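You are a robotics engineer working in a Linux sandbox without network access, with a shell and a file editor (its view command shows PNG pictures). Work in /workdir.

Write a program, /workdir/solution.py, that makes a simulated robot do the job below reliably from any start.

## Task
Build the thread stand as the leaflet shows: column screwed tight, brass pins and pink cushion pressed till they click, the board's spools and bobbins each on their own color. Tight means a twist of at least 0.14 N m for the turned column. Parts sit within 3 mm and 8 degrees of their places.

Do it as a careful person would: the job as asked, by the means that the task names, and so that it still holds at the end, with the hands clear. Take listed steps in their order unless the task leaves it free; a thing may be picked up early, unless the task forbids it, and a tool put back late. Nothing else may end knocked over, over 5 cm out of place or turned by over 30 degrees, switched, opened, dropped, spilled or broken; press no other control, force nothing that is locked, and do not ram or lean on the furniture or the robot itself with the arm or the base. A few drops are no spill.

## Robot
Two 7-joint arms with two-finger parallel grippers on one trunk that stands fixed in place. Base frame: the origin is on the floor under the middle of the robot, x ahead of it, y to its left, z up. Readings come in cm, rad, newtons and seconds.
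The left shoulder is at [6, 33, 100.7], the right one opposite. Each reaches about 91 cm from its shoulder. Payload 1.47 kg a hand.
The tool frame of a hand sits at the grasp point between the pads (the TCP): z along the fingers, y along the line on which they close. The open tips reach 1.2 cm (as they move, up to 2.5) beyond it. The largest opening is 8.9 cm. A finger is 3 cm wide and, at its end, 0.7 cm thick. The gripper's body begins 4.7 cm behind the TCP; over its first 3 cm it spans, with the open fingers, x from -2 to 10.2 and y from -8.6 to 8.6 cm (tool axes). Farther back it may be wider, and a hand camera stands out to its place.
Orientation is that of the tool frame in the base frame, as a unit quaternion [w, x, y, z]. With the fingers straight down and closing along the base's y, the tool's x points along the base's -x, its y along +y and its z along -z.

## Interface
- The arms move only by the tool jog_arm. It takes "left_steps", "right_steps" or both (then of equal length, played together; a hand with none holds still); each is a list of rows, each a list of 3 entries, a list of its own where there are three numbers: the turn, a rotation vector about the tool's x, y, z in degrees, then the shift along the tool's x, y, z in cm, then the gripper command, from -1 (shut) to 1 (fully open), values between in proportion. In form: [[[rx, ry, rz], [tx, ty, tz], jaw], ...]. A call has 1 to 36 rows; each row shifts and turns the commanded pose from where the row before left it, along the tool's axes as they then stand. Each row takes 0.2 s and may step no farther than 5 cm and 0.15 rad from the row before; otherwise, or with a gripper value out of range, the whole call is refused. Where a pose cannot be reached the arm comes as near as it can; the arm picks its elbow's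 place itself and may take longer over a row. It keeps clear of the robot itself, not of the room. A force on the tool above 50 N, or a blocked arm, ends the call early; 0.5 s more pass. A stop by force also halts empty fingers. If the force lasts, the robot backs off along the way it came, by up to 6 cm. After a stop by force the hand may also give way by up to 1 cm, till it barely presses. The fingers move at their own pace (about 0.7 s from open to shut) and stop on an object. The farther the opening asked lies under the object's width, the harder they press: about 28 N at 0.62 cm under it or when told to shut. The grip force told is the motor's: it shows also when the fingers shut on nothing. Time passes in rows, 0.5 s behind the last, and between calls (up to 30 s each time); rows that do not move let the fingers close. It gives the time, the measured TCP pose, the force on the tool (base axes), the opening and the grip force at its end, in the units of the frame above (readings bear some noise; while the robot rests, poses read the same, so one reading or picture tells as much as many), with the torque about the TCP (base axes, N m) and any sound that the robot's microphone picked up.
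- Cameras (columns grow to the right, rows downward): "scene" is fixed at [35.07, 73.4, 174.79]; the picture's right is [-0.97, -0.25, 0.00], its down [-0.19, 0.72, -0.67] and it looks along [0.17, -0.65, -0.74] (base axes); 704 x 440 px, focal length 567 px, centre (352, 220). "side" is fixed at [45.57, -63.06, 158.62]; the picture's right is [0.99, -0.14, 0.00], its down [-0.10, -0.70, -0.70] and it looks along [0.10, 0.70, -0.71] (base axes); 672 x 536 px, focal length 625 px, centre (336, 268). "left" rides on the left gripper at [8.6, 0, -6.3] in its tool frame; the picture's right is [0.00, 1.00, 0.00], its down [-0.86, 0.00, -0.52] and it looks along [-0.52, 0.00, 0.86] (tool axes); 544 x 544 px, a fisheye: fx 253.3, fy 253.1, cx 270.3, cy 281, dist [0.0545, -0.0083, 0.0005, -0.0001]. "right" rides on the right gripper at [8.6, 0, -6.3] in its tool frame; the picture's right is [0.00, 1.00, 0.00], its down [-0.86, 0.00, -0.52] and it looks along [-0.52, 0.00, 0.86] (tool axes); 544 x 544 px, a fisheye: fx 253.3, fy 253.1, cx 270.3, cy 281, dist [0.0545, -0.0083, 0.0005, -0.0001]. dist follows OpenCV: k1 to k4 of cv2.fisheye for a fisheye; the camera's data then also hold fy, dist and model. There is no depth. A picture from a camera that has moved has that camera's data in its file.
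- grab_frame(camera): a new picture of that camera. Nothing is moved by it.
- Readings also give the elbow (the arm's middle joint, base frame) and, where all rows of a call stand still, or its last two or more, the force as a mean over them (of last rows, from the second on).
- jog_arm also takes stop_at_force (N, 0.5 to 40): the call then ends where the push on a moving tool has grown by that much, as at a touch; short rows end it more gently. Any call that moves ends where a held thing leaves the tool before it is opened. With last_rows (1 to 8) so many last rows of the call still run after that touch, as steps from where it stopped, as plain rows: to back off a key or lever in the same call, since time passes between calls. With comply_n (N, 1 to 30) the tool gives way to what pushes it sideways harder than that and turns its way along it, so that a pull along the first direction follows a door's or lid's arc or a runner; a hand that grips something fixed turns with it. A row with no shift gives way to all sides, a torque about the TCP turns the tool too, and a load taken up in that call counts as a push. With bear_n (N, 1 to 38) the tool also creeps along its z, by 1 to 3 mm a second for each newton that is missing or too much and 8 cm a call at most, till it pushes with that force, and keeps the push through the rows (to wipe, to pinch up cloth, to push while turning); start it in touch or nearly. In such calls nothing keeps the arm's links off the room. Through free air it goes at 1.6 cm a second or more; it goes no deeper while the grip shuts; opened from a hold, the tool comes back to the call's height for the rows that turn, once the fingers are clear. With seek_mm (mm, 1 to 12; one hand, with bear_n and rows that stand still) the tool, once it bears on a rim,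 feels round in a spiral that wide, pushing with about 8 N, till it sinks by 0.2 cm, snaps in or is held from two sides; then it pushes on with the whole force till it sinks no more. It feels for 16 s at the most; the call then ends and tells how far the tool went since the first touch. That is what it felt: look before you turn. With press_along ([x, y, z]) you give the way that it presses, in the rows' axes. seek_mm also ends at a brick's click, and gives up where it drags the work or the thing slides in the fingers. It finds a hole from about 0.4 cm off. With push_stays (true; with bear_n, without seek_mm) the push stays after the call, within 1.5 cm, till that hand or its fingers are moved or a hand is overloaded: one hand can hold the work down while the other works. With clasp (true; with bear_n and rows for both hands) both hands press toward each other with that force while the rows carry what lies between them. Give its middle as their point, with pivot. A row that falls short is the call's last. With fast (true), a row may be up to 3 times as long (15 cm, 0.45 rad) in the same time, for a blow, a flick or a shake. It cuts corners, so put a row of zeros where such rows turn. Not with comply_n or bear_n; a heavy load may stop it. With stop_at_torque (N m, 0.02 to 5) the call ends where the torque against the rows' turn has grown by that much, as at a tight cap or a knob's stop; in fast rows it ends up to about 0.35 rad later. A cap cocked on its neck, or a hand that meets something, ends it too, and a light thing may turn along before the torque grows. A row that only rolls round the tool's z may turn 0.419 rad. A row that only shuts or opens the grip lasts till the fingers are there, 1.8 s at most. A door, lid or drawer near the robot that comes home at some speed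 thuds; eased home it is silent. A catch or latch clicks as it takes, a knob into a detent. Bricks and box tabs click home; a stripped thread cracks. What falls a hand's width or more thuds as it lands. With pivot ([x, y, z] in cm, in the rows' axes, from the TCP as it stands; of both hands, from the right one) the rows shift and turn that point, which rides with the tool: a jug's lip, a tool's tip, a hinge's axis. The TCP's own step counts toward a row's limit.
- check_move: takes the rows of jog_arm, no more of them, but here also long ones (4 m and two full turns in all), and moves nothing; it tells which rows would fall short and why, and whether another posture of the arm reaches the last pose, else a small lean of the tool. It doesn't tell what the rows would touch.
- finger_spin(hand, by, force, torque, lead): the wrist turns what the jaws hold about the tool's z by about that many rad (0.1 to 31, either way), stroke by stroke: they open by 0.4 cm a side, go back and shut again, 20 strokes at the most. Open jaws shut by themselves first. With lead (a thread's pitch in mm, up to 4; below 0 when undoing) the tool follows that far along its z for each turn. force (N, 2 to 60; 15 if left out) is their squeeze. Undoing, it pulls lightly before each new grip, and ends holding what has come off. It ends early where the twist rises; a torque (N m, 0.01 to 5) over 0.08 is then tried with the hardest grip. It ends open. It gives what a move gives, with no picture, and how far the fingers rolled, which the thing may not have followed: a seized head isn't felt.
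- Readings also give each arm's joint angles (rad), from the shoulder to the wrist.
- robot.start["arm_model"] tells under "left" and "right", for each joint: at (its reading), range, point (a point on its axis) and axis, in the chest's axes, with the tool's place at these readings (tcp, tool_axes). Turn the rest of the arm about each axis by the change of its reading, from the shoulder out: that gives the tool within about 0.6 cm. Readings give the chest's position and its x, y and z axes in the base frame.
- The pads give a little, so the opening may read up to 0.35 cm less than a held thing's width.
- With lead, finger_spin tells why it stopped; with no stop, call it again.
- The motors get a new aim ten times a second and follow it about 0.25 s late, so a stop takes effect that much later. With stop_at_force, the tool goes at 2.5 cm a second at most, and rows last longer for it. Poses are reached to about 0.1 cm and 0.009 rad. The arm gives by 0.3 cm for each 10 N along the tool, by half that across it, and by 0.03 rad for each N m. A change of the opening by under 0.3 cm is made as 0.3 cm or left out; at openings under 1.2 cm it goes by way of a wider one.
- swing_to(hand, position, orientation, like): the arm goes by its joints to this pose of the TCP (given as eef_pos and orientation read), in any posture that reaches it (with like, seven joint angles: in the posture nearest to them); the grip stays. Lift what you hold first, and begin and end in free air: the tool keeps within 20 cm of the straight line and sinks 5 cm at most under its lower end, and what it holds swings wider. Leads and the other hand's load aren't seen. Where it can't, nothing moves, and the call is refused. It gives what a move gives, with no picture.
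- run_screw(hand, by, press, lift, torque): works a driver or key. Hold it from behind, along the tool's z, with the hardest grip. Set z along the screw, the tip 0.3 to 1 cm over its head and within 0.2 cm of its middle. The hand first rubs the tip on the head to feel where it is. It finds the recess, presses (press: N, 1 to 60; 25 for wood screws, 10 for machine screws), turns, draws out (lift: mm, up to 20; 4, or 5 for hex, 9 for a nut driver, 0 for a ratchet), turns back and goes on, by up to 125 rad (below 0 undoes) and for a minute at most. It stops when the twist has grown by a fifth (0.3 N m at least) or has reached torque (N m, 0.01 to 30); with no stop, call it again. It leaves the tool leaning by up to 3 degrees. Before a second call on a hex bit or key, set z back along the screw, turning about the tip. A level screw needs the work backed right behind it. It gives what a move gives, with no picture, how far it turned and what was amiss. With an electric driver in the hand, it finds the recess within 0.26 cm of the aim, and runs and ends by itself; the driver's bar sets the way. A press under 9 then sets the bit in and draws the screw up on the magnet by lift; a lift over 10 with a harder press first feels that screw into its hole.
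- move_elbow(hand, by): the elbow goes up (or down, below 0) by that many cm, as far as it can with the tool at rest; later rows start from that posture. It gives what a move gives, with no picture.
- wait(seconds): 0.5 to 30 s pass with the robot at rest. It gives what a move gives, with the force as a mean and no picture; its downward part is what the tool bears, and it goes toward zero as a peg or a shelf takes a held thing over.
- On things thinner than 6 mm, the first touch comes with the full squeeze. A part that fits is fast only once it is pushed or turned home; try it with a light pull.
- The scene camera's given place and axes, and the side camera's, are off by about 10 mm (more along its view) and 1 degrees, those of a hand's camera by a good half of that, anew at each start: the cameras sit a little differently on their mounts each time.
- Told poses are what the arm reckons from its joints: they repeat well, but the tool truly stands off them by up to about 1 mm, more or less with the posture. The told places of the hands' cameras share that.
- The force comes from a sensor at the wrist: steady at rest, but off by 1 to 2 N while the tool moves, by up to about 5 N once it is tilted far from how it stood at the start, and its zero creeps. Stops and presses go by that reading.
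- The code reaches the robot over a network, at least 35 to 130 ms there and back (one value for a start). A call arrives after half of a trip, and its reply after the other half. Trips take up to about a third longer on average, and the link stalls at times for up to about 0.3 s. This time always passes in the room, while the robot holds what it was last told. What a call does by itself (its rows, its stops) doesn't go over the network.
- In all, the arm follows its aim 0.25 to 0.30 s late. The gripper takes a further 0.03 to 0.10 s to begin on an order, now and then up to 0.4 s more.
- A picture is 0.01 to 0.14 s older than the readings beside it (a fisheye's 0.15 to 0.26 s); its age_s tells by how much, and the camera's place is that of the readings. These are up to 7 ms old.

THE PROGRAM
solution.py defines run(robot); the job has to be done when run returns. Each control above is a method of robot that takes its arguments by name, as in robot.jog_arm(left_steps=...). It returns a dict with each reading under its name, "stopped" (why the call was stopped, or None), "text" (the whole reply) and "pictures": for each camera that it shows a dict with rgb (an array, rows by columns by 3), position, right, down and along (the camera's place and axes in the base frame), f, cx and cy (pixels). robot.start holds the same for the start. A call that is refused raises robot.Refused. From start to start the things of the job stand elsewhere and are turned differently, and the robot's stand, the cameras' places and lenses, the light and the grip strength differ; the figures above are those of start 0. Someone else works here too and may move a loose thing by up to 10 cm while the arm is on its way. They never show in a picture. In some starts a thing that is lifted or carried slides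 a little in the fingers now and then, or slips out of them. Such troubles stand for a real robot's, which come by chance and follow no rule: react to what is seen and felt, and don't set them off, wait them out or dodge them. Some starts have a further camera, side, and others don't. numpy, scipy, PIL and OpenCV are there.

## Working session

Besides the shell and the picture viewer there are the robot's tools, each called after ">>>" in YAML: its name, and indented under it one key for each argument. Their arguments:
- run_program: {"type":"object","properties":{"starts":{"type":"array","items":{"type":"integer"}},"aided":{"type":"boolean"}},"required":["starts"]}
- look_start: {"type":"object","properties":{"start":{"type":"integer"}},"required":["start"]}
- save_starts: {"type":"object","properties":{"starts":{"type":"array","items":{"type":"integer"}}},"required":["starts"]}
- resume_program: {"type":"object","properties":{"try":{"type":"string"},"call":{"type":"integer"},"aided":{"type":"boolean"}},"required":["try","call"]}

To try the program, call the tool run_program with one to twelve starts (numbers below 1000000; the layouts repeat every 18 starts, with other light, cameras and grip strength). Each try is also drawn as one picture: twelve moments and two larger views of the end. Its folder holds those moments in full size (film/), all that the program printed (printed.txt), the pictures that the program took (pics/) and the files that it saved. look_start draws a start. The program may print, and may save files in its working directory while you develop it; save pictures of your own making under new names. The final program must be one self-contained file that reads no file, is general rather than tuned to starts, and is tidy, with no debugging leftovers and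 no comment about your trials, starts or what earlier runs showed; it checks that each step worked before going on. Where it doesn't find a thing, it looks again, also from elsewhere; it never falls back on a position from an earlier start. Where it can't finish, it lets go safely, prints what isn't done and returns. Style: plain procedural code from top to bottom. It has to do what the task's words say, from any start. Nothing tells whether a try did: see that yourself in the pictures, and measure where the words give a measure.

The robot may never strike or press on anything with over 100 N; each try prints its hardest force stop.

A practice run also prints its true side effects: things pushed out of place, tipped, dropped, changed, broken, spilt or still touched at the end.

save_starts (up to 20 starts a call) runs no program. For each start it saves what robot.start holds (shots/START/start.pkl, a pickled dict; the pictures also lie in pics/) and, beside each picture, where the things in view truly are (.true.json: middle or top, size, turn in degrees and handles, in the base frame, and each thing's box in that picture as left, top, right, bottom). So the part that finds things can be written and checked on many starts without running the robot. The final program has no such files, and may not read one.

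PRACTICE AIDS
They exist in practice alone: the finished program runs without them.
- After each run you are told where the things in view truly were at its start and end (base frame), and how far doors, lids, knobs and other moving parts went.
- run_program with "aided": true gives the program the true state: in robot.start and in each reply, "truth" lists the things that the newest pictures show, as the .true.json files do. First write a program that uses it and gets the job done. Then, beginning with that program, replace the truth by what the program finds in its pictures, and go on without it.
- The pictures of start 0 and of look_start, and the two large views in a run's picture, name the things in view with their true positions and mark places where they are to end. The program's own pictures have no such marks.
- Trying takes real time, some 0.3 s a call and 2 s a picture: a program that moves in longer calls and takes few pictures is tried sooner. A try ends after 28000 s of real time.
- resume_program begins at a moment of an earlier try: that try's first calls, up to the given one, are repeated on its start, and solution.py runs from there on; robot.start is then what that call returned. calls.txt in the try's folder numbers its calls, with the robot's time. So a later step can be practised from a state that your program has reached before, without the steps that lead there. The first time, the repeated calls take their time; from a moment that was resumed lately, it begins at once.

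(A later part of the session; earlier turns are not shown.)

```bash
cd /workdir && ls && wc -l src/*.py && cat dev.sh && cat src/f_steps.py
```

```text
allfind.sh
build.py
cal0.py
cam0.py
dev.sh
devlib.py
e1.py
e2.py
e3.py
e4.py
e5.py
e6.py
e7.py
e8.py
e9.py
ed.py
final1.py
final2_candidate.py
fix0.pkl
keep
lg.py
lsall.py
mock.py
mont.py
o1.txt
o2.txt
piclib.py
pics
pl.sh
resume.txt
runs
shotlib.py
shots
slips.py
solution.py
src
src_019
src_023
src_024
src_030
src_031
src_final1
src_prewrap
start0
t.py
t1.py
t11.py
t114.py
t114b.py
t2.py
t3.py
t4.py
t5.py
tcol.py
tdbg.py
tedge.py
tempty.py
tends.py
tfalse.py
tfind.py
thold.py
tlay.py
tlook.py
tlying.py
tpd.py
tpin.py
tplan.py
tpress.py
tprof.py
tprof2.py
treg.py
troute.py
tseat.py
tsharp.py
tslid.py
tslid2.py
tslid3.py
tslid4.py
tzoom.py
undefined.py
v
   221 src/a_head.py
   394 src/b_hand.py
   198 src/c_look.py
   353 src/c_parts.py
   209 src/d_plan.py
   238 src/e_survey.py
   520 src/f_steps.py
    93 src/x_debug.py
    22 src/x_drop.py
    65 src/x_mech.py
    29 src/x_probe.py
    13 src/x_resume.py
    32 src/x_survey.py
    20 src/x_truth.py
  2407 total
python build.py a_head b_hand c_look c_parts d_plan e_survey f_steps x_truth x_debug "$@" && python undefined.py


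# ---------------------------------------------------------------- taking and leaving

def held_part(job, hand):
    """The hand's load, placed in the room."""
    position, frame = pose_of(job, hand)
    load = job["load"][hand]
    return placed(load, position + frame @ load["foot"], frame @ load["axis"])


def take_as_load(job, hand, part, width):
    """Notes where a part sits in the hand; the pads have centred it between them."""
    position, frame = pose_of(job, hand)
    flat = np.array([1.0, 0.0, 1.0])
    in_hand = placed(part, (part["foot"] - position) @ frame * flat, part["axis"] @ frame * flat)
    job["load"][hand] = dict(in_hand, width=width)


def reach_around(job, hand, part, position, frame, opening):
    """Brings the open fingers round a part, looking at it on the way; returns the part as seen, or None."""
    start = way_out(job, hand, position, frame, opening)
    if start is None or not give_way_to(job, hand) or not travel(job, hand, start, frame, opening):
        return None
    view = look(job, hand)
    seen = seen_again(job, [view], part)
    if seen is None:
        forget(job, part)
    if seen is None or forget_moved(job, [view], part):
        return None
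    error = middle_of(seen) - middle_of(part)
    if np.linalg.norm(error) > 0.1:
        move_straight(job, hand, start + error, frame)
    if settle_at(job, hand, position + error, frame, step=0.4, stop_at_force=5):
        if np.linalg.norm(pose_of(job, hand)[0] - position - error) > 0.3:
            move_straight(job, hand, start + error, frame, step=0.8)
            forget(job, part)
            return None
        shift(job, hand, 0.12 * UP)
    if part["kind"] == "pin" and lies_flat(part):
        shift(job, hand, -0.4 * UP, step=0.08, stop_at_force=2.5)
    return seen


def pick(job, plan):
    """Takes a part as planned and lifts it clear."""
    hand, width = plan["hand"], plan["width"]
    seen = reach_around(job, hand, plan["part"], plan["position"], plan["frame"], plan["opening"])
    if seen is None:
        return False
    set_opening(job, hand, 0)
    if abs(width_of(job, hand) - width) < 0.33:
        take_as_load(job, hand, seen, width)
        forget(job, seen)
    else:
        set_opening(job, hand, plan["opening"])
    withdraw(job, hand)
    forget(job, seen)
    return job["load"][hand] is not None


def let_go(job, hand):
    """Opens the fingers where they are and takes them away."""
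    part = held_part(job, hand)
    job["load"][hand] = None
    set_opening(job, hand, width_of(job, hand) + RELEASE_PLAY + 0.1)
    remember(job, part)
    withdraw(job, hand)
    return part


def has_slid(job, hand):
    """Looks at how the load sits in the fingers, and notes it if that has changed across the line of sight.

    Poses that hide much of their own outline fit too easily, and don't count.
    """
    views, part, (position, frame) = [look(job, hand)], held_part(job, hand), pose_of(job, hand)
    evidence = [evidence_for(job, views[0], part)]
    kept = rated(job, views, fit_to_edges(job, views, part, (2, 1.5), ((0.08, 0.03, 0.08), 0.015), frame), evidence)
    tilts = (0, -0.25, 0.25) if part["kind"] == "column" else (0,)
    grip, fits = position + frame[:, 2], []
    for x, z, tilt in itertools.product((-1.4, -0.7, 0, 0.7, 1.4), (0, 0.7, 1.4), tilts):
        spin = turn(tilt * frame[:, 1])
        guess = placed(part, grip + spin @ (part["foot"] - grip) + frame @ (x, 0, z), spin @ part["axis"])
        fits.append(fit_to_edges(job, views, guess, (5, 4, 3, 2, 1.5), ((0.4, 0.03, 0.4), (0.15, 0.01, 0.15)), frame))
    usual = np.median([fit["outline"] for fit in fits])
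    best = best_pose([rated(job, views, fit, evidence) for fit in fits if fit["outline"] > 0.8 * usual],
                     max(kept["quality"] + 1, SURE))
    sight = unit(middle_of(part) - camera_of(job, views[0])[0])
    if best is None or np.linalg.norm(np.cross(best["foot"] - part["foot"], sight)) < 0.25:
        return False
    take_as_load(job, hand, best, job["load"][hand]["width"])
    return True


def hover(job, hand, goal, heights):
    """Carries the load to one of these heights over its goal; returns the tool pose that puts it there, or None."""
    for height in heights:
        for position, frame in leaving_poses(job, hand, goal, height)[:4]:
            arrived = travel(job, hand, position + height * UP, frame)
            if job["load"][hand] is None:
                return None
            if arrived:
                return position, frame
    return None


def set_down(job, hand, goals):
    """Puts the load on the board at the first of these poses that can be reached.

    Where the fingers reach past a part that is to lie, it is let go as low as they allow.
    """
    for lift, goal in itertools.product((0, 0.7, 1.4, 2.2), goals):
        if lift and not lies_flat(goal):
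            continue
        pose = job["load"][hand] and hover(job, hand, dict(goal, foot=goal["foot"] + lift * UP), (1.5 + SAG, 2.0))
        if pose is not None:
            shift(job, hand, (pose[0][2] - pose_of(job, hand)[0][2] - 0.7) * UP, step=0.2, stop_at_force=2.5)
        if job["load"][hand] is None:
            return
        if pose is not None:
            part = placed(let_go(job, hand), goal["foot"], goal["axis"])
            seen = seen_again(job, [look(job, hand)], part, (0.4, 0.4, 0.04))
            forget(job, part) if seen is None else remember(job, seen)
            return


def put_aside(job, hand):
    """Frees the hand of its load, on a free spot of the board if it can, else right under it."""
    if job["load"][hand] is not None:
        part = held_part(job, hand)
        withdraw(job, hand)
        upright, usual = resting_places(job, part, [UP]), resting_places(job, part, resting_axes(part["kind"]))
        set_down(job, hand, usual + upright if part["kind"] == "pin" else upright + usual)
    if job["load"][hand] is not None:
        shift(job, hand, -20 * UP, step=0.3, stop_at_force=2.5)
    if job["load"][hand] is not None:
        forget(job, let_go(job, hand))


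# ---------------------------------------------------------------- fitting

def ease(job, hand, unloaded):
    """Gives way to what pushes the tool sideways; returns the step taken."""
    push = (steady_force(job, hand) - unloaded) * (1, 1, 0)
    step = unit(push) * min(0.014 * np.linalg.norm(push), 0.2) * (np.linalg.norm(push) > 2.5)
    if step.any():
        shift(job, hand, step)
    return step


def tap(job, hand, start, frame, level, sink):
    """Lowers the load from a point till it touches or has sunk this far under a level; returns where the tool ends.

    A load that stops a little under the level has only grazed the edge of its hole, and is lowered on.
    """
    position = pose_of(job, hand)[0]
    points = np.array([np.r_[position[:2], max(position[2], start[2])], start, start])
    if jog(job, hand, rows_through(job, hand, points, [frame] * 3)):
        return pose_of(job, hand)[0]
    height, before = start[2], level
    while True:
        shift(job, hand, (level - sink - 0.25 - height) * UP, step=0.15, stop_at_force=2.5)
        height = pose_of(job, hand)[0][2]
        if job["load"][hand] is None or not level - sink <= height < before - 0.06:
            return pose_of(job, hand)[0]
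        before = height


def feel_length(job, hand, home, frame, seat):
    """Touches the base with a pin, beside its hole, to learn how far it stands out of the fingers.

    Returns the corrected tool position for the pin on its seat, or None.
    """
    level = home[2] + seat["entry"]
    start = np.r_[home[:2] + (0.9, 0), pose_of(job, hand)[0][2]]
    longer = tap(job, hand, start, frame, level, 1.6)[2] - level
    load = job["load"][hand]
    if load is None or longer < -1.6:
        return None
    load["foot"] = load["foot"] - longer * load["axis"]
    return home + longer * UP


def feel_in(job, hand, home, frame, seat):
    """Taps round the seat, each time where the hole most likely is, till the load sinks in.

    home is where the tool should be with the load on its seat. The load's place is less sure along
    the pads than across them. It is lifted well clear between taps till their heights agree, and
    farther still if it never sinks, since it may then hang lower in the fingers than was thought.
    """
    steps = np.arange(-1, 1.01, 0.025)
    grid = np.stack(np.meshgrid(steps, steps, indexing="ij"), axis=-1)
    across, along = grid @ frame[:2, 1], grid @ np.cross(frame[:, 1], UP)[:2]
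    belief = sum(share / (a * b) * np.exp(-0.5 * ((along / a) ** 2 + (across / b) ** 2))
                 for share, a, b in ((0.65, 0.1, 0.1), (0.27, 0.35, 0.12), (0.08, 0.3, 0.25)))
    touches, clear = [seat["entry"]], pose_of(job, hand)[0][2] - home[2]
    for _ in range(45):
        level = sorted(touches)[-2:][0]
        agree = len(touches) > 3 and np.ptp(touches[1:]) < 0.4
        start = max(max(touches) + 0.3, 0 if agree else clear)
        chance = ndimage.gaussian_filter(belief, 0.7 * seat["play"] / 0.025)
        aim = grid[np.unravel_index(chance.argmax(), chance.shape)]
        end = tap(job, hand, home + (*aim, start), frame, home[2] + level, seat["sink"]) - home
        if job["load"][hand] is None or end[2] < level - seat["sink"]:
            return job["load"][hand] is not None
        touches.append(end[2])
        for spot, share in ((end[:2], 0.9), (aim, 0.3)):
            belief *= 1 - share / (1 + np.exp((np.linalg.norm(grid - spot, axis=-1) - seat["play"]) / 0.02))
    shift(job, hand, (max(touches) - touches[-1] + 2) * UP)
    if job["load"][hand] is not None:
        job["load"][hand]["foot"] -= (max(touches) - seat["entry"]) * job["load"][hand]["axis"]
    return False


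def slide_down(job, hand, height, unloaded):
    """Lowers a load that is on its peg till the tool is at this height or the load rests; returns what is left."""
    for _ in range(3):
        ease(job, hand, unloaded)
        before = pose_of(job, hand)[0][2]
        if before - height < 0.1 or job["load"][hand] is None:
            break
        if not shift(job, hand, (height - before) * UP, step=0.25, stop_at_force=4):
            break
        if pose_of(job, hand)[0][2] - height < 0.45:
            break
    return pose_of(job, hand)[0][2] - height


def press(job, hand, force, way, unloaded):
    """Presses straight down, harder step by step, till it clicks or this force or way is reached.

    Returns the height to which the tool came before anything resisted.
    """
    start, free_way = pose_of(job, hand)[0], 0
    for _ in range(16):
        push, gone = force_on(job, hand) - unloaded, start - pose_of(job, hand)[0]
        free_way = gone[2] if push[2] < 3 else free_way
        if "snap" in job["heard"] or push[2] > force or gone[2] > way:
            break
        aside = (0.02 * push + 0.5 * gone) * (1, 1, 0)
        if shift(job, hand, aside - np.clip(0.05 * (force - push[2]), 0.12, 0.35) * UP, step=0.15, rest=3):
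            break
    for _ in range(8):
        push = force_on(job, hand) - unloaded
        if push[2] < 3:
            break
        shift(job, hand, push * (0.014, 0.014, 0.035), rest=3)
    return start[2] - free_way


def line_up(job, hand, seat):
    """Carries the load over its seat; returns the tool pose that has it on the seat and the gap to leave, or None.

    A pin mirrors its surroundings, so its hold is not judged by eye.
    """
    for looks_left in (2, 1, 0):
        for gap in seat["gaps"]:
            goal = placed(job["load"][hand], seat["foot"] + gap * UP, UP)
            pose = hover(job, hand, goal, seat["entry"] - gap + np.array([1.2 + SAG, 0.9]))
            if pose is not None or job["load"][hand] is None:
                break
        if pose is None:
            return None
        if goal["kind"] == "pin" or not looks_left or not has_slid(job, hand):
            return None if job["load"][hand] is None else (pose[0] - gap * UP, pose[1], gap)


def seat_part(job, hand, seat):
    """Brings the load onto its seat, lets it go there and looks whether it stays.

    A pin that goes all the way in freely and without a click is upside down, and stays in the hand.
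    """
    for other in job["parts"]:
        if not other["seated"]:
            other.pop("seat", None)
    part = job["parts"][job["load"][hand]["id"]]
    part["seat"] = seat
    lined_up = line_up(job, hand, seat)
    if lined_up is None:
        return
    home, frame, gap = lined_up
    unloaded, job["heard"] = force_on(job, hand), ""
    if part["kind"] == "pin":
        home = feel_length(job, hand, home, frame, seat)
    if home is None or not feel_in(job, hand, home, frame, seat):
        return
    if part["kind"] in PUSH_FITS:
        ease(job, hand, unloaded)
        way = pose_of(job, hand)[0][2] - home[2] + 0.6
        met_at = press(job, hand, 15 if part["kind"] == "pin" else 22, way, unloaded)
        part["clicked"] = "snap" in job["heard"]
        if part["kind"] == "pin" and job["load"][hand] and not part["clicked"] and met_at < home[2] + 0.4:
            job["load"][hand], part["foot_known"] = reversed_part(job["load"][hand]), True
            return
    else:
        slide_down(job, hand, home[2] + (gap if gap > seat["proud"] else gap - 0.3), unloaded)
    ease(job, hand, unloaded)
    if job["load"][hand] is None:
        return
    let_go(job, hand)
    if part["clicked"]:
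        note_seated(job, part)
    elif not found_on_seat(job, [look(job, hand)], part):
        if not found_on_seat(job, views_from(job, hand, base_poses(job, hand)[:3]), part):
            forget(job, part)


def stroke_plans(job, column):
    """Ways to turn the standing column stroke by stroke: hand, first tool pose and the stroke's angle."""
    band = KINDS["column"]["bands"][0]
    feet, axes, firmness = holds_for("column", band)
    steep = axes[:, 2] < -0.95
    positions, frames = poses_around(column, feet[steep], axes[steep])
    scores = rate_poses(job, column, positions, frames, band[2], band[2] + 1.3, 4.5)
    scores = scores + (firmness[steep] - np.abs(feet[steep, 0] + 6 * axes[steep, 0]))[:, None]
    plans = []
    for count in (12, 8, 5, 3):
        worst = np.min([np.roll(scores, i, axis=2) for i in range(count + 1)], axis=0) + 0.15 * count
        for flat in np.argsort(-worst, axis=None)[:3]:
            side, hold, first = np.unravel_index(flat, worst.shape)
            if np.isfinite(worst[side, hold, first]):
                plans.append((worst[side, hold, first], HANDS[side], positions[hold, first], frames[hold, first],
                              count * np.pi / 12))
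    return [plan[1:] for plan in sorted(plans, key=lambda plan: -plan[0])]


def turn_about(job, hand, centre, pose, start, end, step, **options):
    """Turns the tool clockwise round an upright axis, from one angle past a pose to another."""
    angles = np.linspace(start, end, 1 + int(np.ceil(abs(end - start) / step)))[1:]
    spins = turn(-angles[:, None] * UP)
    positions = centre + spins @ (pose[0] - centre) - 0.1 * angles[:, None] / (2 * np.pi) * UP
    return jog(job, hand, rows_through(job, hand, positions, spins @ pose[1]), **options)


def twist_on(job, hand, centre):
    """The torque on the tool round an upright axis, in N m."""
    arm = (pose_of(job, hand)[0] - centre) / 100
    return job["reading"][hand + "_wrist_torque"][2] + np.cross(arm, job["reading"][hand + "_force"])[2]


def twist_home(job, hand, centre, idle):
    """Turns on by small steps till the twist, read at rest, is high enough; returns that twist."""
    for _ in range(10):
        turn_about(job, hand, centre, pose_of(job, hand), 0, 0.03, 0.015)
        jog(job, hand, still_rows(job, hand, 2))
        twist = twist_on(job, hand, centre) - idle
        if twist >= TIGHT:
            break
    return twist


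def screw_tight(job, column):
    """Turns the column down its thread till it is tight."""
    width = KINDS["column"]["bands"][0][2]
    for hand, position, frame, stroke in stroke_plans(job, column)[:4]:
        seen = reach_around(job, hand, column, position, frame, width + 1.3)
        if seen is not None or not column["seated"]:
            break
    else:
        return False
    if seen is None:
        return False
    centre, pose = middle_of(seen), pose_of(job, hand)
    unloaded, idle = steady_force(job, hand), twist_on(job, hand, centre)
    turned, twist, stopped = 0, 0, None
    while turned < 10 * np.pi and twist < TIGHT:
        set_opening(job, hand, 0 if stopped else width - 0.3)
        if abs(width_of(job, hand) - width) > 0.33:
            break
        step = ease(job, hand, unloaded)
        centre, pose = centre + step, (pose[0] + step, pose[1])
        if stopped:
            twist, stopped = twist_home(job, hand, centre, idle), None
        else:
            stopped = turn_about(job, hand, centre, pose, 0, stroke, 0.12, stop_at_torque=0.15)
        from_halfway = pose_of(job, hand)[1] @ pose[1].T @ turn(stroke / 2 * UP)
        angle = stroke / 2 - Rotation.from_matrix(from_halfway).as_rotvec()[2]
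        turned += max(angle, 0.5)
        set_opening(job, hand, width + 1.3)
        turn_about(job, hand, centre, pose, angle, 0, 0.14)
    set_opening(job, hand, width + 1.3)
    withdraw(job, hand)
    refit_base(job, hand)
    print(f"The column is screwed in with {twist:.2f} N m.")
    return twist >= TIGHT


def click_home(job, part):
    """Presses on a seated push fit with the finger tips till it clicks, or is felt to be all the way down."""
    top = part["seat"]["foot"] + length_of(part["kind"]) * UP
    hands = sorted(HANDS, key=lambda hand: np.linalg.norm(pose_of(job, hand)[0] - top))
    job["heard"] = ""
    touching = touch(job, hands, top + 2 * part["seat"]["proud"] * UP, 1.5)
    if touching is None:
        return False
    hand, unloaded = touching
    press(job, hand, 37, 2.5, unloaded)
    down = tip_height(job, hand) < top[2] + 0.25
    shift(job, hand, 2.5 * UP)
    return "snap" in job["heard"] or down


# ---------------------------------------------------------------- the steps

def seat_of(job, part):
    """Where a part is to end; the pins fill the holes from the back."""
    colour = part.get("colour")
    if part["kind"] == "pin":
        colour = COLOURS[::-1][sum(p["kind"] == "pin" and p["done"] for p in job["parts"])]
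    seat = SEATS[part["kind"]]
    place = (*HOLES.get(colour, (0, 0)), seat["height"])
    return dict(seat, place=place, foot=on_base(job, place))


def next_plan(job, kind):
    """The plan for the part of this kind that should go next: of those that can go straight, the hardest.

    Where none can be taken well, a neighbour is cleared away first.
    """
    loose = [part for part in other_parts(job) if part["kind"] == kind and not part["seated"]]
    plans = list(filter(None, (best_of(plans_for(job, part, seat_of(job, part))) for part in loose)))
    if best_score(plans) < POOR_PLAN:
        return next(filter(None, (clearing_plan(job, part) for part in loose)), best_of(plans))
    straight = [plan for plan in plans if plan["seat"] and plan["score"] > GOOD_PLAN and kind != "pin"]
    return min(straight, key=lambda plan: plan["score"], default=best_of(plans))


def move_next(job, kind):
    """Takes a part of this kind to its seat, or to a place that allows a better grip."""
    unknown = len(missing(job))
    for _ in range(6):
        plan = next_plan(job, kind)
        if plan is None:
            break
        hand, part = plan["hand"], job["parts"][plan["part"]["id"]]
        if pick(job, plan):
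            part.update(searches=0, failed=())
            seat_part(job, hand, plan["seat"]) if plan["seat"] else set_down(job, hand, [plan["goal"]])
            put_aside(job, hand)
            return
        part["failed"] += (plan["frame"],)
        if len(missing(job)) > unknown:
            return
    for part in other_parts(job):
        if part["kind"] == kind and not part["seated"]:
            forget(job, part)


def finish_part(job, part):
    """Screws or presses home a seated part, if it needs that."""
    if part["kind"] == "column":
        part["done"] = screw_tight(job, part)
    else:
        part["done"] = part["kind"] not in PUSH_FITS or part["clicked"] or click_home(job, part)
    if part["done"]:
        part["foot"] = on_base(job, part["seat"]["place"])
    else:
        forget(job, part)


def do_step(job, kind):
    """Fits all parts of a kind; tells whether that worked."""
    parts = [part for part in job["parts"] if part["kind"] == kind]
    for count in range(1, len(parts) + 1):
        for _ in range(9):
            at_hand = sum("foot" in part for part in parts) >= count
            if not at_hand or any(part["searches"] < 2 for part in missing(job)):
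                search(job)
            if sum(part["seated"] for part in parts) < count:
                move_next(job, kind)
            for part in parts:
                if part["seated"] and not part["done"]:
                    finish_part(job, part)
            if sum(part["done"] for part in parts) >= count:
                break
            if any(part["searches"] > 5 for part in parts):
                return False
        else:
            return False
    return True


def new_job(robot):
    start = robot.start
    kinds = [("cushion", ()), ("spool", COLOURS), ("bobbin", COLOURS), ("column", ()), ("collar", ())]
    kinds += 4 * [("pin", ())]
    parts = [dict(kind=kind, seated=False, clicked=False, done=False, searches=0, failed=(), **extra)
             for kind, colours in kinds for extra in [dict(colour=colour) for colour in colours] or [{}]]
    shoulder = {hand: np.add(start["arm_model"][hand]["point"][0], start["chest position"]) for hand in HANDS}
    return dict(robot=robot, reading=start, heard="", parts=[dict(part, id=i) for i, part in enumerate(parts)],
                shoulder=shoulder, jaw=dict.fromkeys(HANDS, 1.0), load=dict.fromkeys(HANDS),
                mount={hand: np.zeros(6) for hand in HANDS}, offset={hand: np.zeros(3) for hand in HANDS})


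def build(job):
    views = []
    for hand in HANDS:
        near = get_bearings(job, hand) or get_bearings(job, hand)
        if near is None:
            return
        views += near + views_from(job, hand, board_poses(job, hand))
    find_missing(job, views)
    for kind in SEATS:
        if not do_step(job, kind):
            return


def run(robot):
    job = new_job(robot)
    try:
        build(job)
    except robot.Refused as refusal:
        print("The robot refused a move:", refusal)
    for hand in HANDS:
        with contextlib.suppress(robot.Refused):
            put_aside(job, hand)
            park(job, hand)
    left = [name_of(part) for part in job["parts"] if not part["done"]]
    print("Not done: " + ", ".join(left) + "." if left else "The thread stand is built.")
```

```bash
cd /workdir && cat src/d_plan.py src/e_survey.py
```

```text
# ---------------------------------------------------------------- choosing grips

@functools.cache
def holds_for(kind, band, cramped=False):
    """The ways to hold a part by a band: its foot and axis in the tool frame, and how firm each is.

    A hold is set by the slant of the fingers against the axis, by the height of their lowest
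    corner over the foot, and by how far their farthest corner goes past the axis. For a cramped
    place or a lying pin the holds are those with the finger tips alone.
    """
    low, high, width, least = band
    heights = 0.22 + np.arange(-30, 40) * np.clip((high - low) / 7, 0.16, 0.5)
    pasts = (0.23, 0.35, 0.5) if cramped else (0.2, 0.45, 0.75, 1.05, 1.3, 1.5, 1.9, 2.4)
    slant, height, past = (g.ravel() for g in np.meshgrid(np.radians(np.arange(-165, 181, 15)), heights, pasts))
    sin, cos, tip = np.sin(slant), np.cos(slant), tip_reach(width)
    axes = np.c_[sin, 0 * sin, -cos]
    across = np.c_[cos, 0 * sin, sin] * np.where(sin < -1e-6, -1, 1)[:, None]
    feet = tip * UP - (height + 1.5 * np.abs(sin))[:, None] * axes - (past - 1.5 * np.abs(cos))[:, None] * across
    line = feet[:, None] + np.linspace(low, high, 161)[:, None] * axes[:, None]
    inside = np.minimum(tip - line[..., 2], 1.5 - np.abs(line[..., 0]))
    touching = (inside > 0.1) & (line[..., 2] > tip - 3.7)
    contact = touching.mean(axis=1) * (high - low)
    inside = (inside * touching).sum(axis=1) / np.maximum(touching.sum(axis=1), 1)
    aside = np.abs((line[..., 0] * touching).sum(axis=1)) / np.maximum(touching.sum(axis=1), 1)
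    good = (contact >= 0.15) & (inside >= 0.12) if cramped else (contact >= least) & (inside >= min(0.38, width * 0.27))
    pad = np.array([(x, width / 2, tip - z) for x in np.linspace(-1.5, 1.5, 5) for z in np.linspace(0, 5, 8)])
    for wider in [cylinder for cylinder in KINDS[kind]["hull"] if cylinder[0] > width / 2 + 0.1]:
        for i in np.flatnonzero(good):
            offset = pad - feet[i]
            along = offset @ axes[i]
            beside = np.linalg.norm(offset - along[:, None] * axes[i], axis=1) > wider[0] + 0.05
            good[i] = (beside | (along < wider[1] - 0.15) | (along > wider[2] + 0.15)).all()
    firmness = np.minimum(contact / least, 1.5) + 0.9 * np.minimum(inside, 0.9) - 0.3 * aside
    return feet[good], axes[good], firmness[good] - 0.8 * (band != KINDS[kind]["bands"][0])


def poses_around(part, feet, axes, count=24):
    """For each hold, the tool poses round the part's axis at which the held part stands as `part` does."""
    beside = np.cross(UP, part["axis"]) if abs(part["axis"][2]) < 0.99 else (0, 1, 0)
    around = frame_along(part["axis"], unit(beside)) @ turn(np.arange(count)[:, None] * 2 * np.pi / count * UP)
    frames = around[None] @ frame_along(axes).transpose(0, 2, 1)[:, None]
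    return part["foot"] - np.einsum("hkij,hj->hki", frames, feet), frames


def rate_poses(job, part, positions, frames, width, opening, rise, wanted=True):
    """Scores, for each hand, of tool poses that take or leave the part; -inf where they collide.

    A lying pin is taken with the tips on the board, and the hand may have to be level to stand it up.
    """
    shape = positions.shape[:-1]
    positions, frames = positions.reshape(-1, 3), frames.reshape(-1, 3, 3)
    thin = part["kind"] == "pin"
    wanted = np.broadcast_to(wanted, (2,) + shape).reshape(2, -1) & (frames[:, 2, 2] < (0.1 if thin else -0.31))
    scores = np.full(wanted.shape, -np.inf)
    for hand, row, chosen in zip(HANDS, scores, wanted):
        if chosen.any():
            row[chosen] = comfort(job, hand, positions[chosen], frames[chosen], rise)
    alive = np.flatnonzero(np.isfinite(scores).any(axis=0))
    others = other_parts(job, part)
    room = np.full(len(positions), -np.inf)
    room[alive] = np.minimum(wrist_clearance(job, positions[alive], frames[alive]), 1.0)
    shut, wide = finger_balls(width), finger_balls(opening)
    tips = np.concatenate([shut[:12], wide[:12]])
    flat = thin and lies_flat(part)
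    checks = ((tips, [], -0.05 if flat else 0.1, 2.0), (wide - (0, 0, 0.3 * flat, 0), others, 0.1, 1.0),
              (body_balls(opening), others + [part], 0.3, 1.0))
    for balls, parts, least, weight in checks:
        alive = alive[room[alive] > 0]
        clear = ball_clearance(job, positions[alive], frames[alive], balls, parts)
        room[alive] = np.minimum(room[alive], weight * (clear - least))
    scores = np.where(room > 0, scores + 1.5 * np.sqrt(np.maximum(room, 0)), -np.inf)
    return scores.reshape((2,) + shape)


def grip_options(job, part, play, cramped=False):
    """All ways to take the part as it lies, with each hand's scores by hold and by turn.

    Grips like those that have failed on this part score less.
    """
    options, cramped = [], cramped or (part["kind"] == "pin" and lies_flat(part))
    either = KINDS[part["kind"]]["two_way"] and abs(part["axis"][2]) < 0.6 and not part.get("foot_known")
    for version, band in itertools.product([part, reversed_part(part)][:1 + either], KINDS[part["kind"]]["bands"]):
        feet, axes, firmness = holds_for(part["kind"], band, cramped)
        positions, frames = poses_around(version, feet, axes, 72 if cramped else 24)
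        scores = rate_poses(job, version, positions, frames, band[2], band[2] + play, 3.5)
        scores += firmness[:, None] + 0.6 * (play - 1.3)
        for failed in part["failed"]:
            scores -= 0.8 * (np.abs(np.einsum("hkij,ij->hkj", frames, failed)).min(axis=2) > 0.98)
        options.append(dict(part=version, feet=feet, axes=axes, positions=positions, frames=frames,
                            scores=scores, width=band[2], opening=band[2] + play))
    return options


def plans_to(job, options, goal, rise):
    """For each option, the best plan that takes the part with one grip to the goal."""
    plans = []
    for option in options:
        usable = np.isfinite(option["scores"]).any(axis=2)
        holds = np.flatnonzero(usable.any(axis=0))
        if not len(holds):
            continue
        positions, frames = poses_around(goal, option["feet"][holds], option["axes"][holds])
        ends = rate_poses(job, goal, positions, frames, option["width"], option["width"] + RELEASE_PLAY, rise,
                          usable[:, holds, None])
        totals = option["scores"][:, holds] + ends.max(axis=2, keepdims=True)
        side, index, around = np.unravel_index(totals.argmax(), totals.shape)
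        if np.isfinite(totals.max()):
            plans.append(dict(score=totals.max(), hand=HANDS[side], part=option["part"], goal=goal, seat=None,
                              position=option["positions"][holds[index], around],
                              frame=option["frames"][holds[index], around],
                              width=option["width"], opening=option["opening"]))
    return plans


def leaving_poses(job, hand, goal, rise):
    """Tool poses that put the hand's load at the goal, the best first."""
    load = job["load"][hand]
    positions, frames = poses_around(goal, load["foot"][None], load["axis"][None], 48)
    side = HANDS.index(hand)
    scores = rate_poses(job, goal, positions, frames, load["width"], load["width"] + RELEASE_PLAY, rise,
                        np.arange(2)[:, None, None] == side)[side, 0]
    roll = coordinates(job, hand, positions[0], frames[0])[:, 5] - present(job, hand)[5]
    scores = scores - 0.1 * np.abs(roll)
    return [(positions[0, i], frames[0, i]) for i in np.argsort(-scores) if np.isfinite(scores[i])]


def resting_axes(kind):
    """The ways in which a part may be put on the board, the steadiest first."""
    lying = [np.array([-np.cos(angle), np.sin(angle), 0]) for angle in np.radians((0, 45, -45, 90, -90))]
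    return dict(column=lying, pin=[-axis for axis in lying]).get(kind, [UP] + lying)


def resting_places(job, part, axes):
    """Poses on the free board where the part may wait for another grip, the handiest first."""
    kind, others, near = part["kind"], other_parts(job, part), middle_of(part)
    x, y = np.meshgrid(np.arange(-6, 7, 1.5), np.arange(-30, 30.1, 1.5))
    spots = on_stand(job, np.stack([x, y, 0 * x - 1], axis=-1).reshape(-1, 3))
    found = []
    for rank, axis in enumerate(axes):
        middles = at_rest(job, part, spots, np.tile(axis, (len(spots), 1)))
        rims = part_balls(dict(kind=kind, axis=axis, foot=-length_of(kind) / 2 * axis))[:, :3]
        local = in_stand(job, middles[:, None] + rims)
        room = np.minimum.reduce([box_distance(local, box) for box in FIXTURES[2:]]
                                 + [part_distance(middles[:, None] + rims, other) for other in others]).min(axis=1)
        inland = (local[..., 0].min(axis=1) > BOARD[0][0] + 0.5) & (np.abs(local[..., 1]).max(axis=1) < BOARD[1][1] - 1)
        cost = 0.1 * np.linalg.norm(middles - near, axis=1) - np.minimum(room, 3.5)
        cost = np.where(inland & (room > 1), cost, np.inf)
        for _ in range(2):
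            best = cost.argmin()
            if np.isfinite(cost[best]):
                found.append((cost[best] + 0.3 * rank, placed(part, middles[best] - axis * length_of(kind) / 2, axis)))
            cost[np.linalg.norm(middles - middles[best], axis=1) < 8] = np.inf
    return [pose for _, pose in sorted(found, key=lambda entry: entry[0])]


def best_of(plans):
    return max(plans, key=lambda plan: plan["score"], default=None)


def best_score(plans):
    return max((plan["score"] for plan in plans), default=-np.inf)


def direct_plans(job, part, options, seat):
    """Plans that bring the part to its seat, or to where it can slide the rest of the way down its pin."""
    plans = []
    for gap in seat["gaps"]:
        found = plans_to(job, options, placed(part, seat["foot"] + gap * UP, UP), max(seat["entry"] + 1, 4) - gap)
        plans += [dict(plan, score=plan["score"] - 0.6 * gap, seat=seat) for plan in found]
        if best_score(plans) > GOOD_PLAN:
            break
    return plans


def plans_for(job, part, seat):
    """Plans for the part's next move: to its seat, or else to a place that allows a better grip."""
    plans, choices = [], []
    for play in (1.3, 0.75):
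        choices.append(grip_options(job, part, play))
        plans += direct_plans(job, part, choices[-1], seat)
        if best_score(plans) > GOOD_PLAN:
            return plans
    if max(option["scores"].max() for options in choices for option in options) < POOR_GRIP:
        choices.append(grip_options(job, part, 0.65, cramped=True))
    for rest in resting_places(job, part, resting_axes(part["kind"])):
        if best_score(plans) > FAIR_PLAN:
            break
        first = best_of(plans_to(job, sum(choices, []), rest, 2.0))
        if first is not None:
            second = max(best_score(direct_plans(job, rest, grip_options(job, dict(rest, failed=()), 1.3), seat)), 0)
            plans.append(dict(first, score=min(first["score"], second) + 0.05 * max(first["score"], second) - 0.7))
    return plans


def clearing_plan(job, part):
    """A plan that takes a loose neighbour away from a part that is hemmed in, or None."""
    def gap(other):
        return part_distance(part_balls(part)[:, :3], other).min()

    for other in sorted(other_parts(job, part), key=gap):
        if gap(other) < 2.5 and not other["seated"]:
            options = grip_options(job, other, 1.3) + grip_options(job, other, 0.75)
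            for rest in resting_places(job, other, resting_axes(other["kind"])[:1]):
                plans = plans_to(job, options, rest, 2.0) if gap(rest) > 2.5 else []
                if best_score(plans) > FAIR_PLAN:
                    return best_of(plans)
    return None


# ---------------------------------------------------------------- looking round

def aimed_pose(job, hand, target, roll, lean, sideways, distance):
    """A tool pose whose camera looks at the target from this distance; the angles are in degrees."""
    heading = bearing(job, hand, target)
    sin, cos = np.sin(heading), np.cos(heading)
    tilt = np.radians(np.array([lean, sideways]) @ [[sin, -cos, 0], [cos, sin, 0]])
    frame = turn(tilt) @ turn((heading + np.radians(roll)) * UP) @ FINGERS_DOWN
    return target - frame @ (CAMERA + distance * unit((-0.3, 0, 0.95))), frame


def base_poses(job, hand):
    angles = ((100, 22, 0, 18), (0, 45, 0, 22), (-100, 22, 0, 18), (-40, 25, 25 * side_of(hand), 21))
    return [aimed_pose(job, hand, job["base"][:3], *row) for row in angles]


def close_poses(job, hand, target):
    poses = []
    for roll, least in ((100, 22), (0, 30), (-100, 22)):
        choices = [aimed_pose(job, hand, target, roll, lean, 0, 15) for lean in range(least, 62, 8)]
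        poses += [pose for pose in choices if reach_margin(job, hand, *pose) > 3][:1]
    return poses


def station_poses(job, hand, stations):
    """Tool poses for cameras at (x, y, z, lean) over the hand's side of the workplace."""
    poses = []
    for x, y, z, lean in stations:
        frame = turn([0, -np.radians(lean), 0]) @ FINGERS_DOWN
        poses.append((on_stand(job, (x, y * side_of(hand), z)) - frame @ CAMERA, frame))
    return poses


def board_poses(job, hand):
    return station_poses(job, hand, ((2, 9, 20, 19), (2, 21, 20, 19), (2, 33, 20, 19), (-11, 33, 19, 40),
                                     (-11, 17, 19, 40)))


def other_poses(job, hand):
    return station_poses(job, hand, ((-8, 3, 19, 15), (-6, 13, 17, 10), (-6, 26, 17, 10), (-9, 44, 20, 30),
                                     (4, 44, 20, 30), (9, 28, 19, 35)))


def views_from(job, hand, poses):
    """Pictures from these poses; each is drawn back as far as the things below it demand."""
    views = []
    if not give_way_to(job, hand):
        return views
    for position, frame in poses:
        positions = position + np.arange(12)[:, None] * unit(UP - (0.5, 0, 0))
        room = hand_clearance(job, positions, np.tile(frame, (12, 1, 1)), 8.88)
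        if travel(job, hand, positions[np.argmax(room > 2)], frame, 8.88):
            views.append(look(job, hand))
    return views


def overview(job, hand):
    """Looks down on the table from several places till the base shows; returns the view and the base."""
    for x, y in ((48, 8), (48, -2), (48, 20), (42, 8)):
        pose = np.array([x, y * side_of(hand), 110.0]), turn([0, -0.6, 0]) @ FINGERS_DOWN
        for view in views_from(job, hand, [pose]):
            base = find_base(job, view)
            if base is not None:
                return view, base
    return None, None


def tip_height(job, hand):
    position, frame = pose_of(job, hand)
    return (position + finger_balls(0)[:12, :3] @ frame.T)[:, 2].min()


def touch(job, hands, point, depth):
    """Lowers shut finger tips onto a point, to at most this depth under it.

    Returns the hand that now touches there and its force reading before the touch, or None.
    """
    leans = np.radians([(a, b, 0) for a in (-12, 0, 12) for b in (0, -12, -24)])
    frames = (turn(leans)[:, None] @ turn(np.arange(12)[:, None] * np.pi / 6 * UP) @ FINGERS_DOWN).reshape(-1, 3, 3)
    positions = point - frames[:, :, 2] * tip_reach(0)
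    room = np.minimum(hand_clearance(job, positions + 1.5 * UP, frames, 0), 1.0)
    scores = np.array([comfort(job, hand, positions, frames, 2.5) + room + 10 * frames[:, 2, 2] ** 2 for hand in hands])
    scores[0] += 0.5
    for best in np.argsort(-scores, axis=None)[:4]:
        side, i = np.unravel_index(best, scores.shape)
        hand = hands[side]
        if np.isfinite(scores[side, i]) and room[i] > 0.3 and give_way_to(job, hand):
            set_opening(job, hand, 0)
            if travel(job, hand, positions[i] + 1.5 * UP, frames[i]):
                settle_at(job, hand, positions[i] + 1.5 * UP, frames[i])
                unloaded = steady_force(job, hand)
                if shift(job, hand, -(1.5 + depth) * UP, step=0.1, stop_at_force=2.5):
                    return hand, unloaded
                shift(job, hand, (2.5 + depth) * UP)
                return None
    return None


def get_bearings(job, hand):
    """Finds the base and how the hand's camera sits; returns the views taken, or None.

    The first hand feels the base's height and sets the frame of the workplace; the second is
    brought into line with it.
    """
    first = "base" not in job
    view, base = overview(job, hand)
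    if view is None:
        return None
    if first:
        job["base"], job["stand"] = base, stand_at(base)
    views = [view] + views_from(job, hand, base_poses(job, hand))
    base, free = job["base"].copy(), [0, 1, 2, 3, 4, 5, 6, 7, 9]
    if first:
        job["mount"][hand], base, misfit = fit_to_dots(job, hand, views, base, free + [8])
        if misfit > 1:
            return None
        job["base"], job["stand"] = base.copy(), stand_at(base)
        if touch(job, [hand], on_base(job, (-4.0, 0, 0)), 0.8):
            base[2] = tip_height(job, hand)
            shift(job, hand, 2.5 * UP)
    job["mount"][hand], base, misfit = fit_to_dots(job, hand, views, base, free)
    if first:
        job["base"], job["stand"] = base, stand_at(base)
    else:
        job["offset"][hand] = base[:3] - job["base"][:3]
    return views[1:] if misfit < 1 else None


def forget(job, part):
    entry = job["parts"][part["id"]]
    if "foot" in entry:
        entry.update(was=entry.pop("foot"), seated=False)


def remember(job, part):
    job["parts"][part["id"]].update(foot=part["foot"], axis=part["axis"])


def missing(job):
    return [part for part in job["parts"] if "foot" not in part]


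def forget_moved(job, views, skip=None):
    """Forgets the loose parts that these views show to be gone; tells whether there were any."""
    gone = []
    for part in other_parts(job, skip):
        near = [view for view in views if not part["seated"] and well_in_view(job, view, part)]
        if near and seen_again(job, near, part, least=GONE) is None:
            gone.append(part)
    for part in gone:
        forget(job, part)
    return bool(gone)


def note_seated(job, part):
    job["parts"][part["id"]].update(foot=part["seat"]["foot"] + part["seat"]["proud"] * UP, axis=UP, seated=True)


def found_on_seat(job, views, part):
    """Notes a part as seated if a view from above shows it on the seat that it was taken to.

    Seen from the side, it might as well stand before its pin or behind it.
    """
    pose = placed(part, part["seat"]["foot"] + part["seat"]["proud"] * UP, UP)
    for view in views:
        seen = rated(job, [view], fit_to_edges(job, [view], pose, (4, 3, 2, 1.5), ((0.1, 0.1, 0.4), 0.03)))
        steep = angle_between(camera_of(job, view)[0] - pose["foot"], UP) < 58
        if steep and seen["match"] + min(seen["cover"], 0) > 0.25 and np.linalg.norm(seen["foot"] - pose["foot"]) < 0.5:
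            note_seated(job, part)
            return True
    return False


def beside_seat(job, views, part):
    """A bobbin as it rests on its spool, next to the pin that it was taken to, or None."""
    if part["kind"] != "bobbin" or "seat" not in part:
        return None
    near = [views[i] for i in views_of(job, views, part["seat"]["foot"], 4)]
    guesses = [placed(part, part["seat"]["foot"] + offset, UP) for offset in 1.3 * ring(16) if near]
    poses = [rated(job, near, fit_to_edges(job, near, pose, (3, 2, 1.5), ((0.2, 0.2, 0.1), 0.03))) for pose in guesses]
    return best_pose(poses, FOUND)


def look_closer(job, views, part):
    """Locates a part anew, with more views from near."""
    hand = min(HANDS, key=lambda hand: np.linalg.norm(middle_of(part) - job["shoulder"][hand]))
    views += views_from(job, hand, close_poses(job, hand, middle_of(part)))
    forget(job, part)
    found = locate(job, views, part) or beside_seat(job, views, part)
    if found is not None:
        remember(job, found)


def find_missing(job, views):
    """Locates the parts whose place isn't known; those that lean or show poorly get a closer look."""
    doubtful = []
    for part in missing(job) if views else ():
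        near = [views[i] for i in views_of(job, views, part["seat"]["foot"], 4)] if "seat" in part else []
        if near and found_on_seat(job, near, part):
            continue
        found = locate(job, views, part) or beside_seat(job, views, part)
        if found is not None:
            remember(job, found)
            odd = found["axis"][2] < 0.999 and found["kind"] != "column"
            if found["quality"] < SURE + (0.8 if odd else -0.3 * (found["kind"] == "pin")):
                doubtful.append(found)
    for part in doubtful:
        look_closer(job, views, part)


def search(job):
    """Looks for the parts whose place isn't known: first on the side where they were last, then from elsewhere."""
    left = np.mean([in_stand(job, part["was"])[1] for part in missing(job) if "was" in part] or [0]) > 0
    near, far = HANDS if left else HANDS[::-1]
    rounds = [[(near, board_poses)], [(near, base_poses), (far, base_poses), (far, board_poses)]]
    if any(part["searches"] for part in missing(job)):
        rounds = [rounds[0] + [(near, other_poses)] + rounds[1] + [(far, other_poses)]]
    for part in missing(job):
        part["searches"] += 1
    views = []
    for stations in rounds:
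        for hand, poses in stations:
            views += views_from(job, hand, poses(job, hand))
        forget_moved(job, views)
        find_missing(job, views)
        if not missing(job):
            break


def refit_base(job, hand):
    """Looks again at how the base lies in its jig."""
    views = views_from(job, hand, base_poses(job, hand)[:3])
    _, base, misfit = fit_to_dots(job, hand, views, job["base"], [6, 7, 9])
    if misfit < 1:
        job["base"] = base
    return views
```

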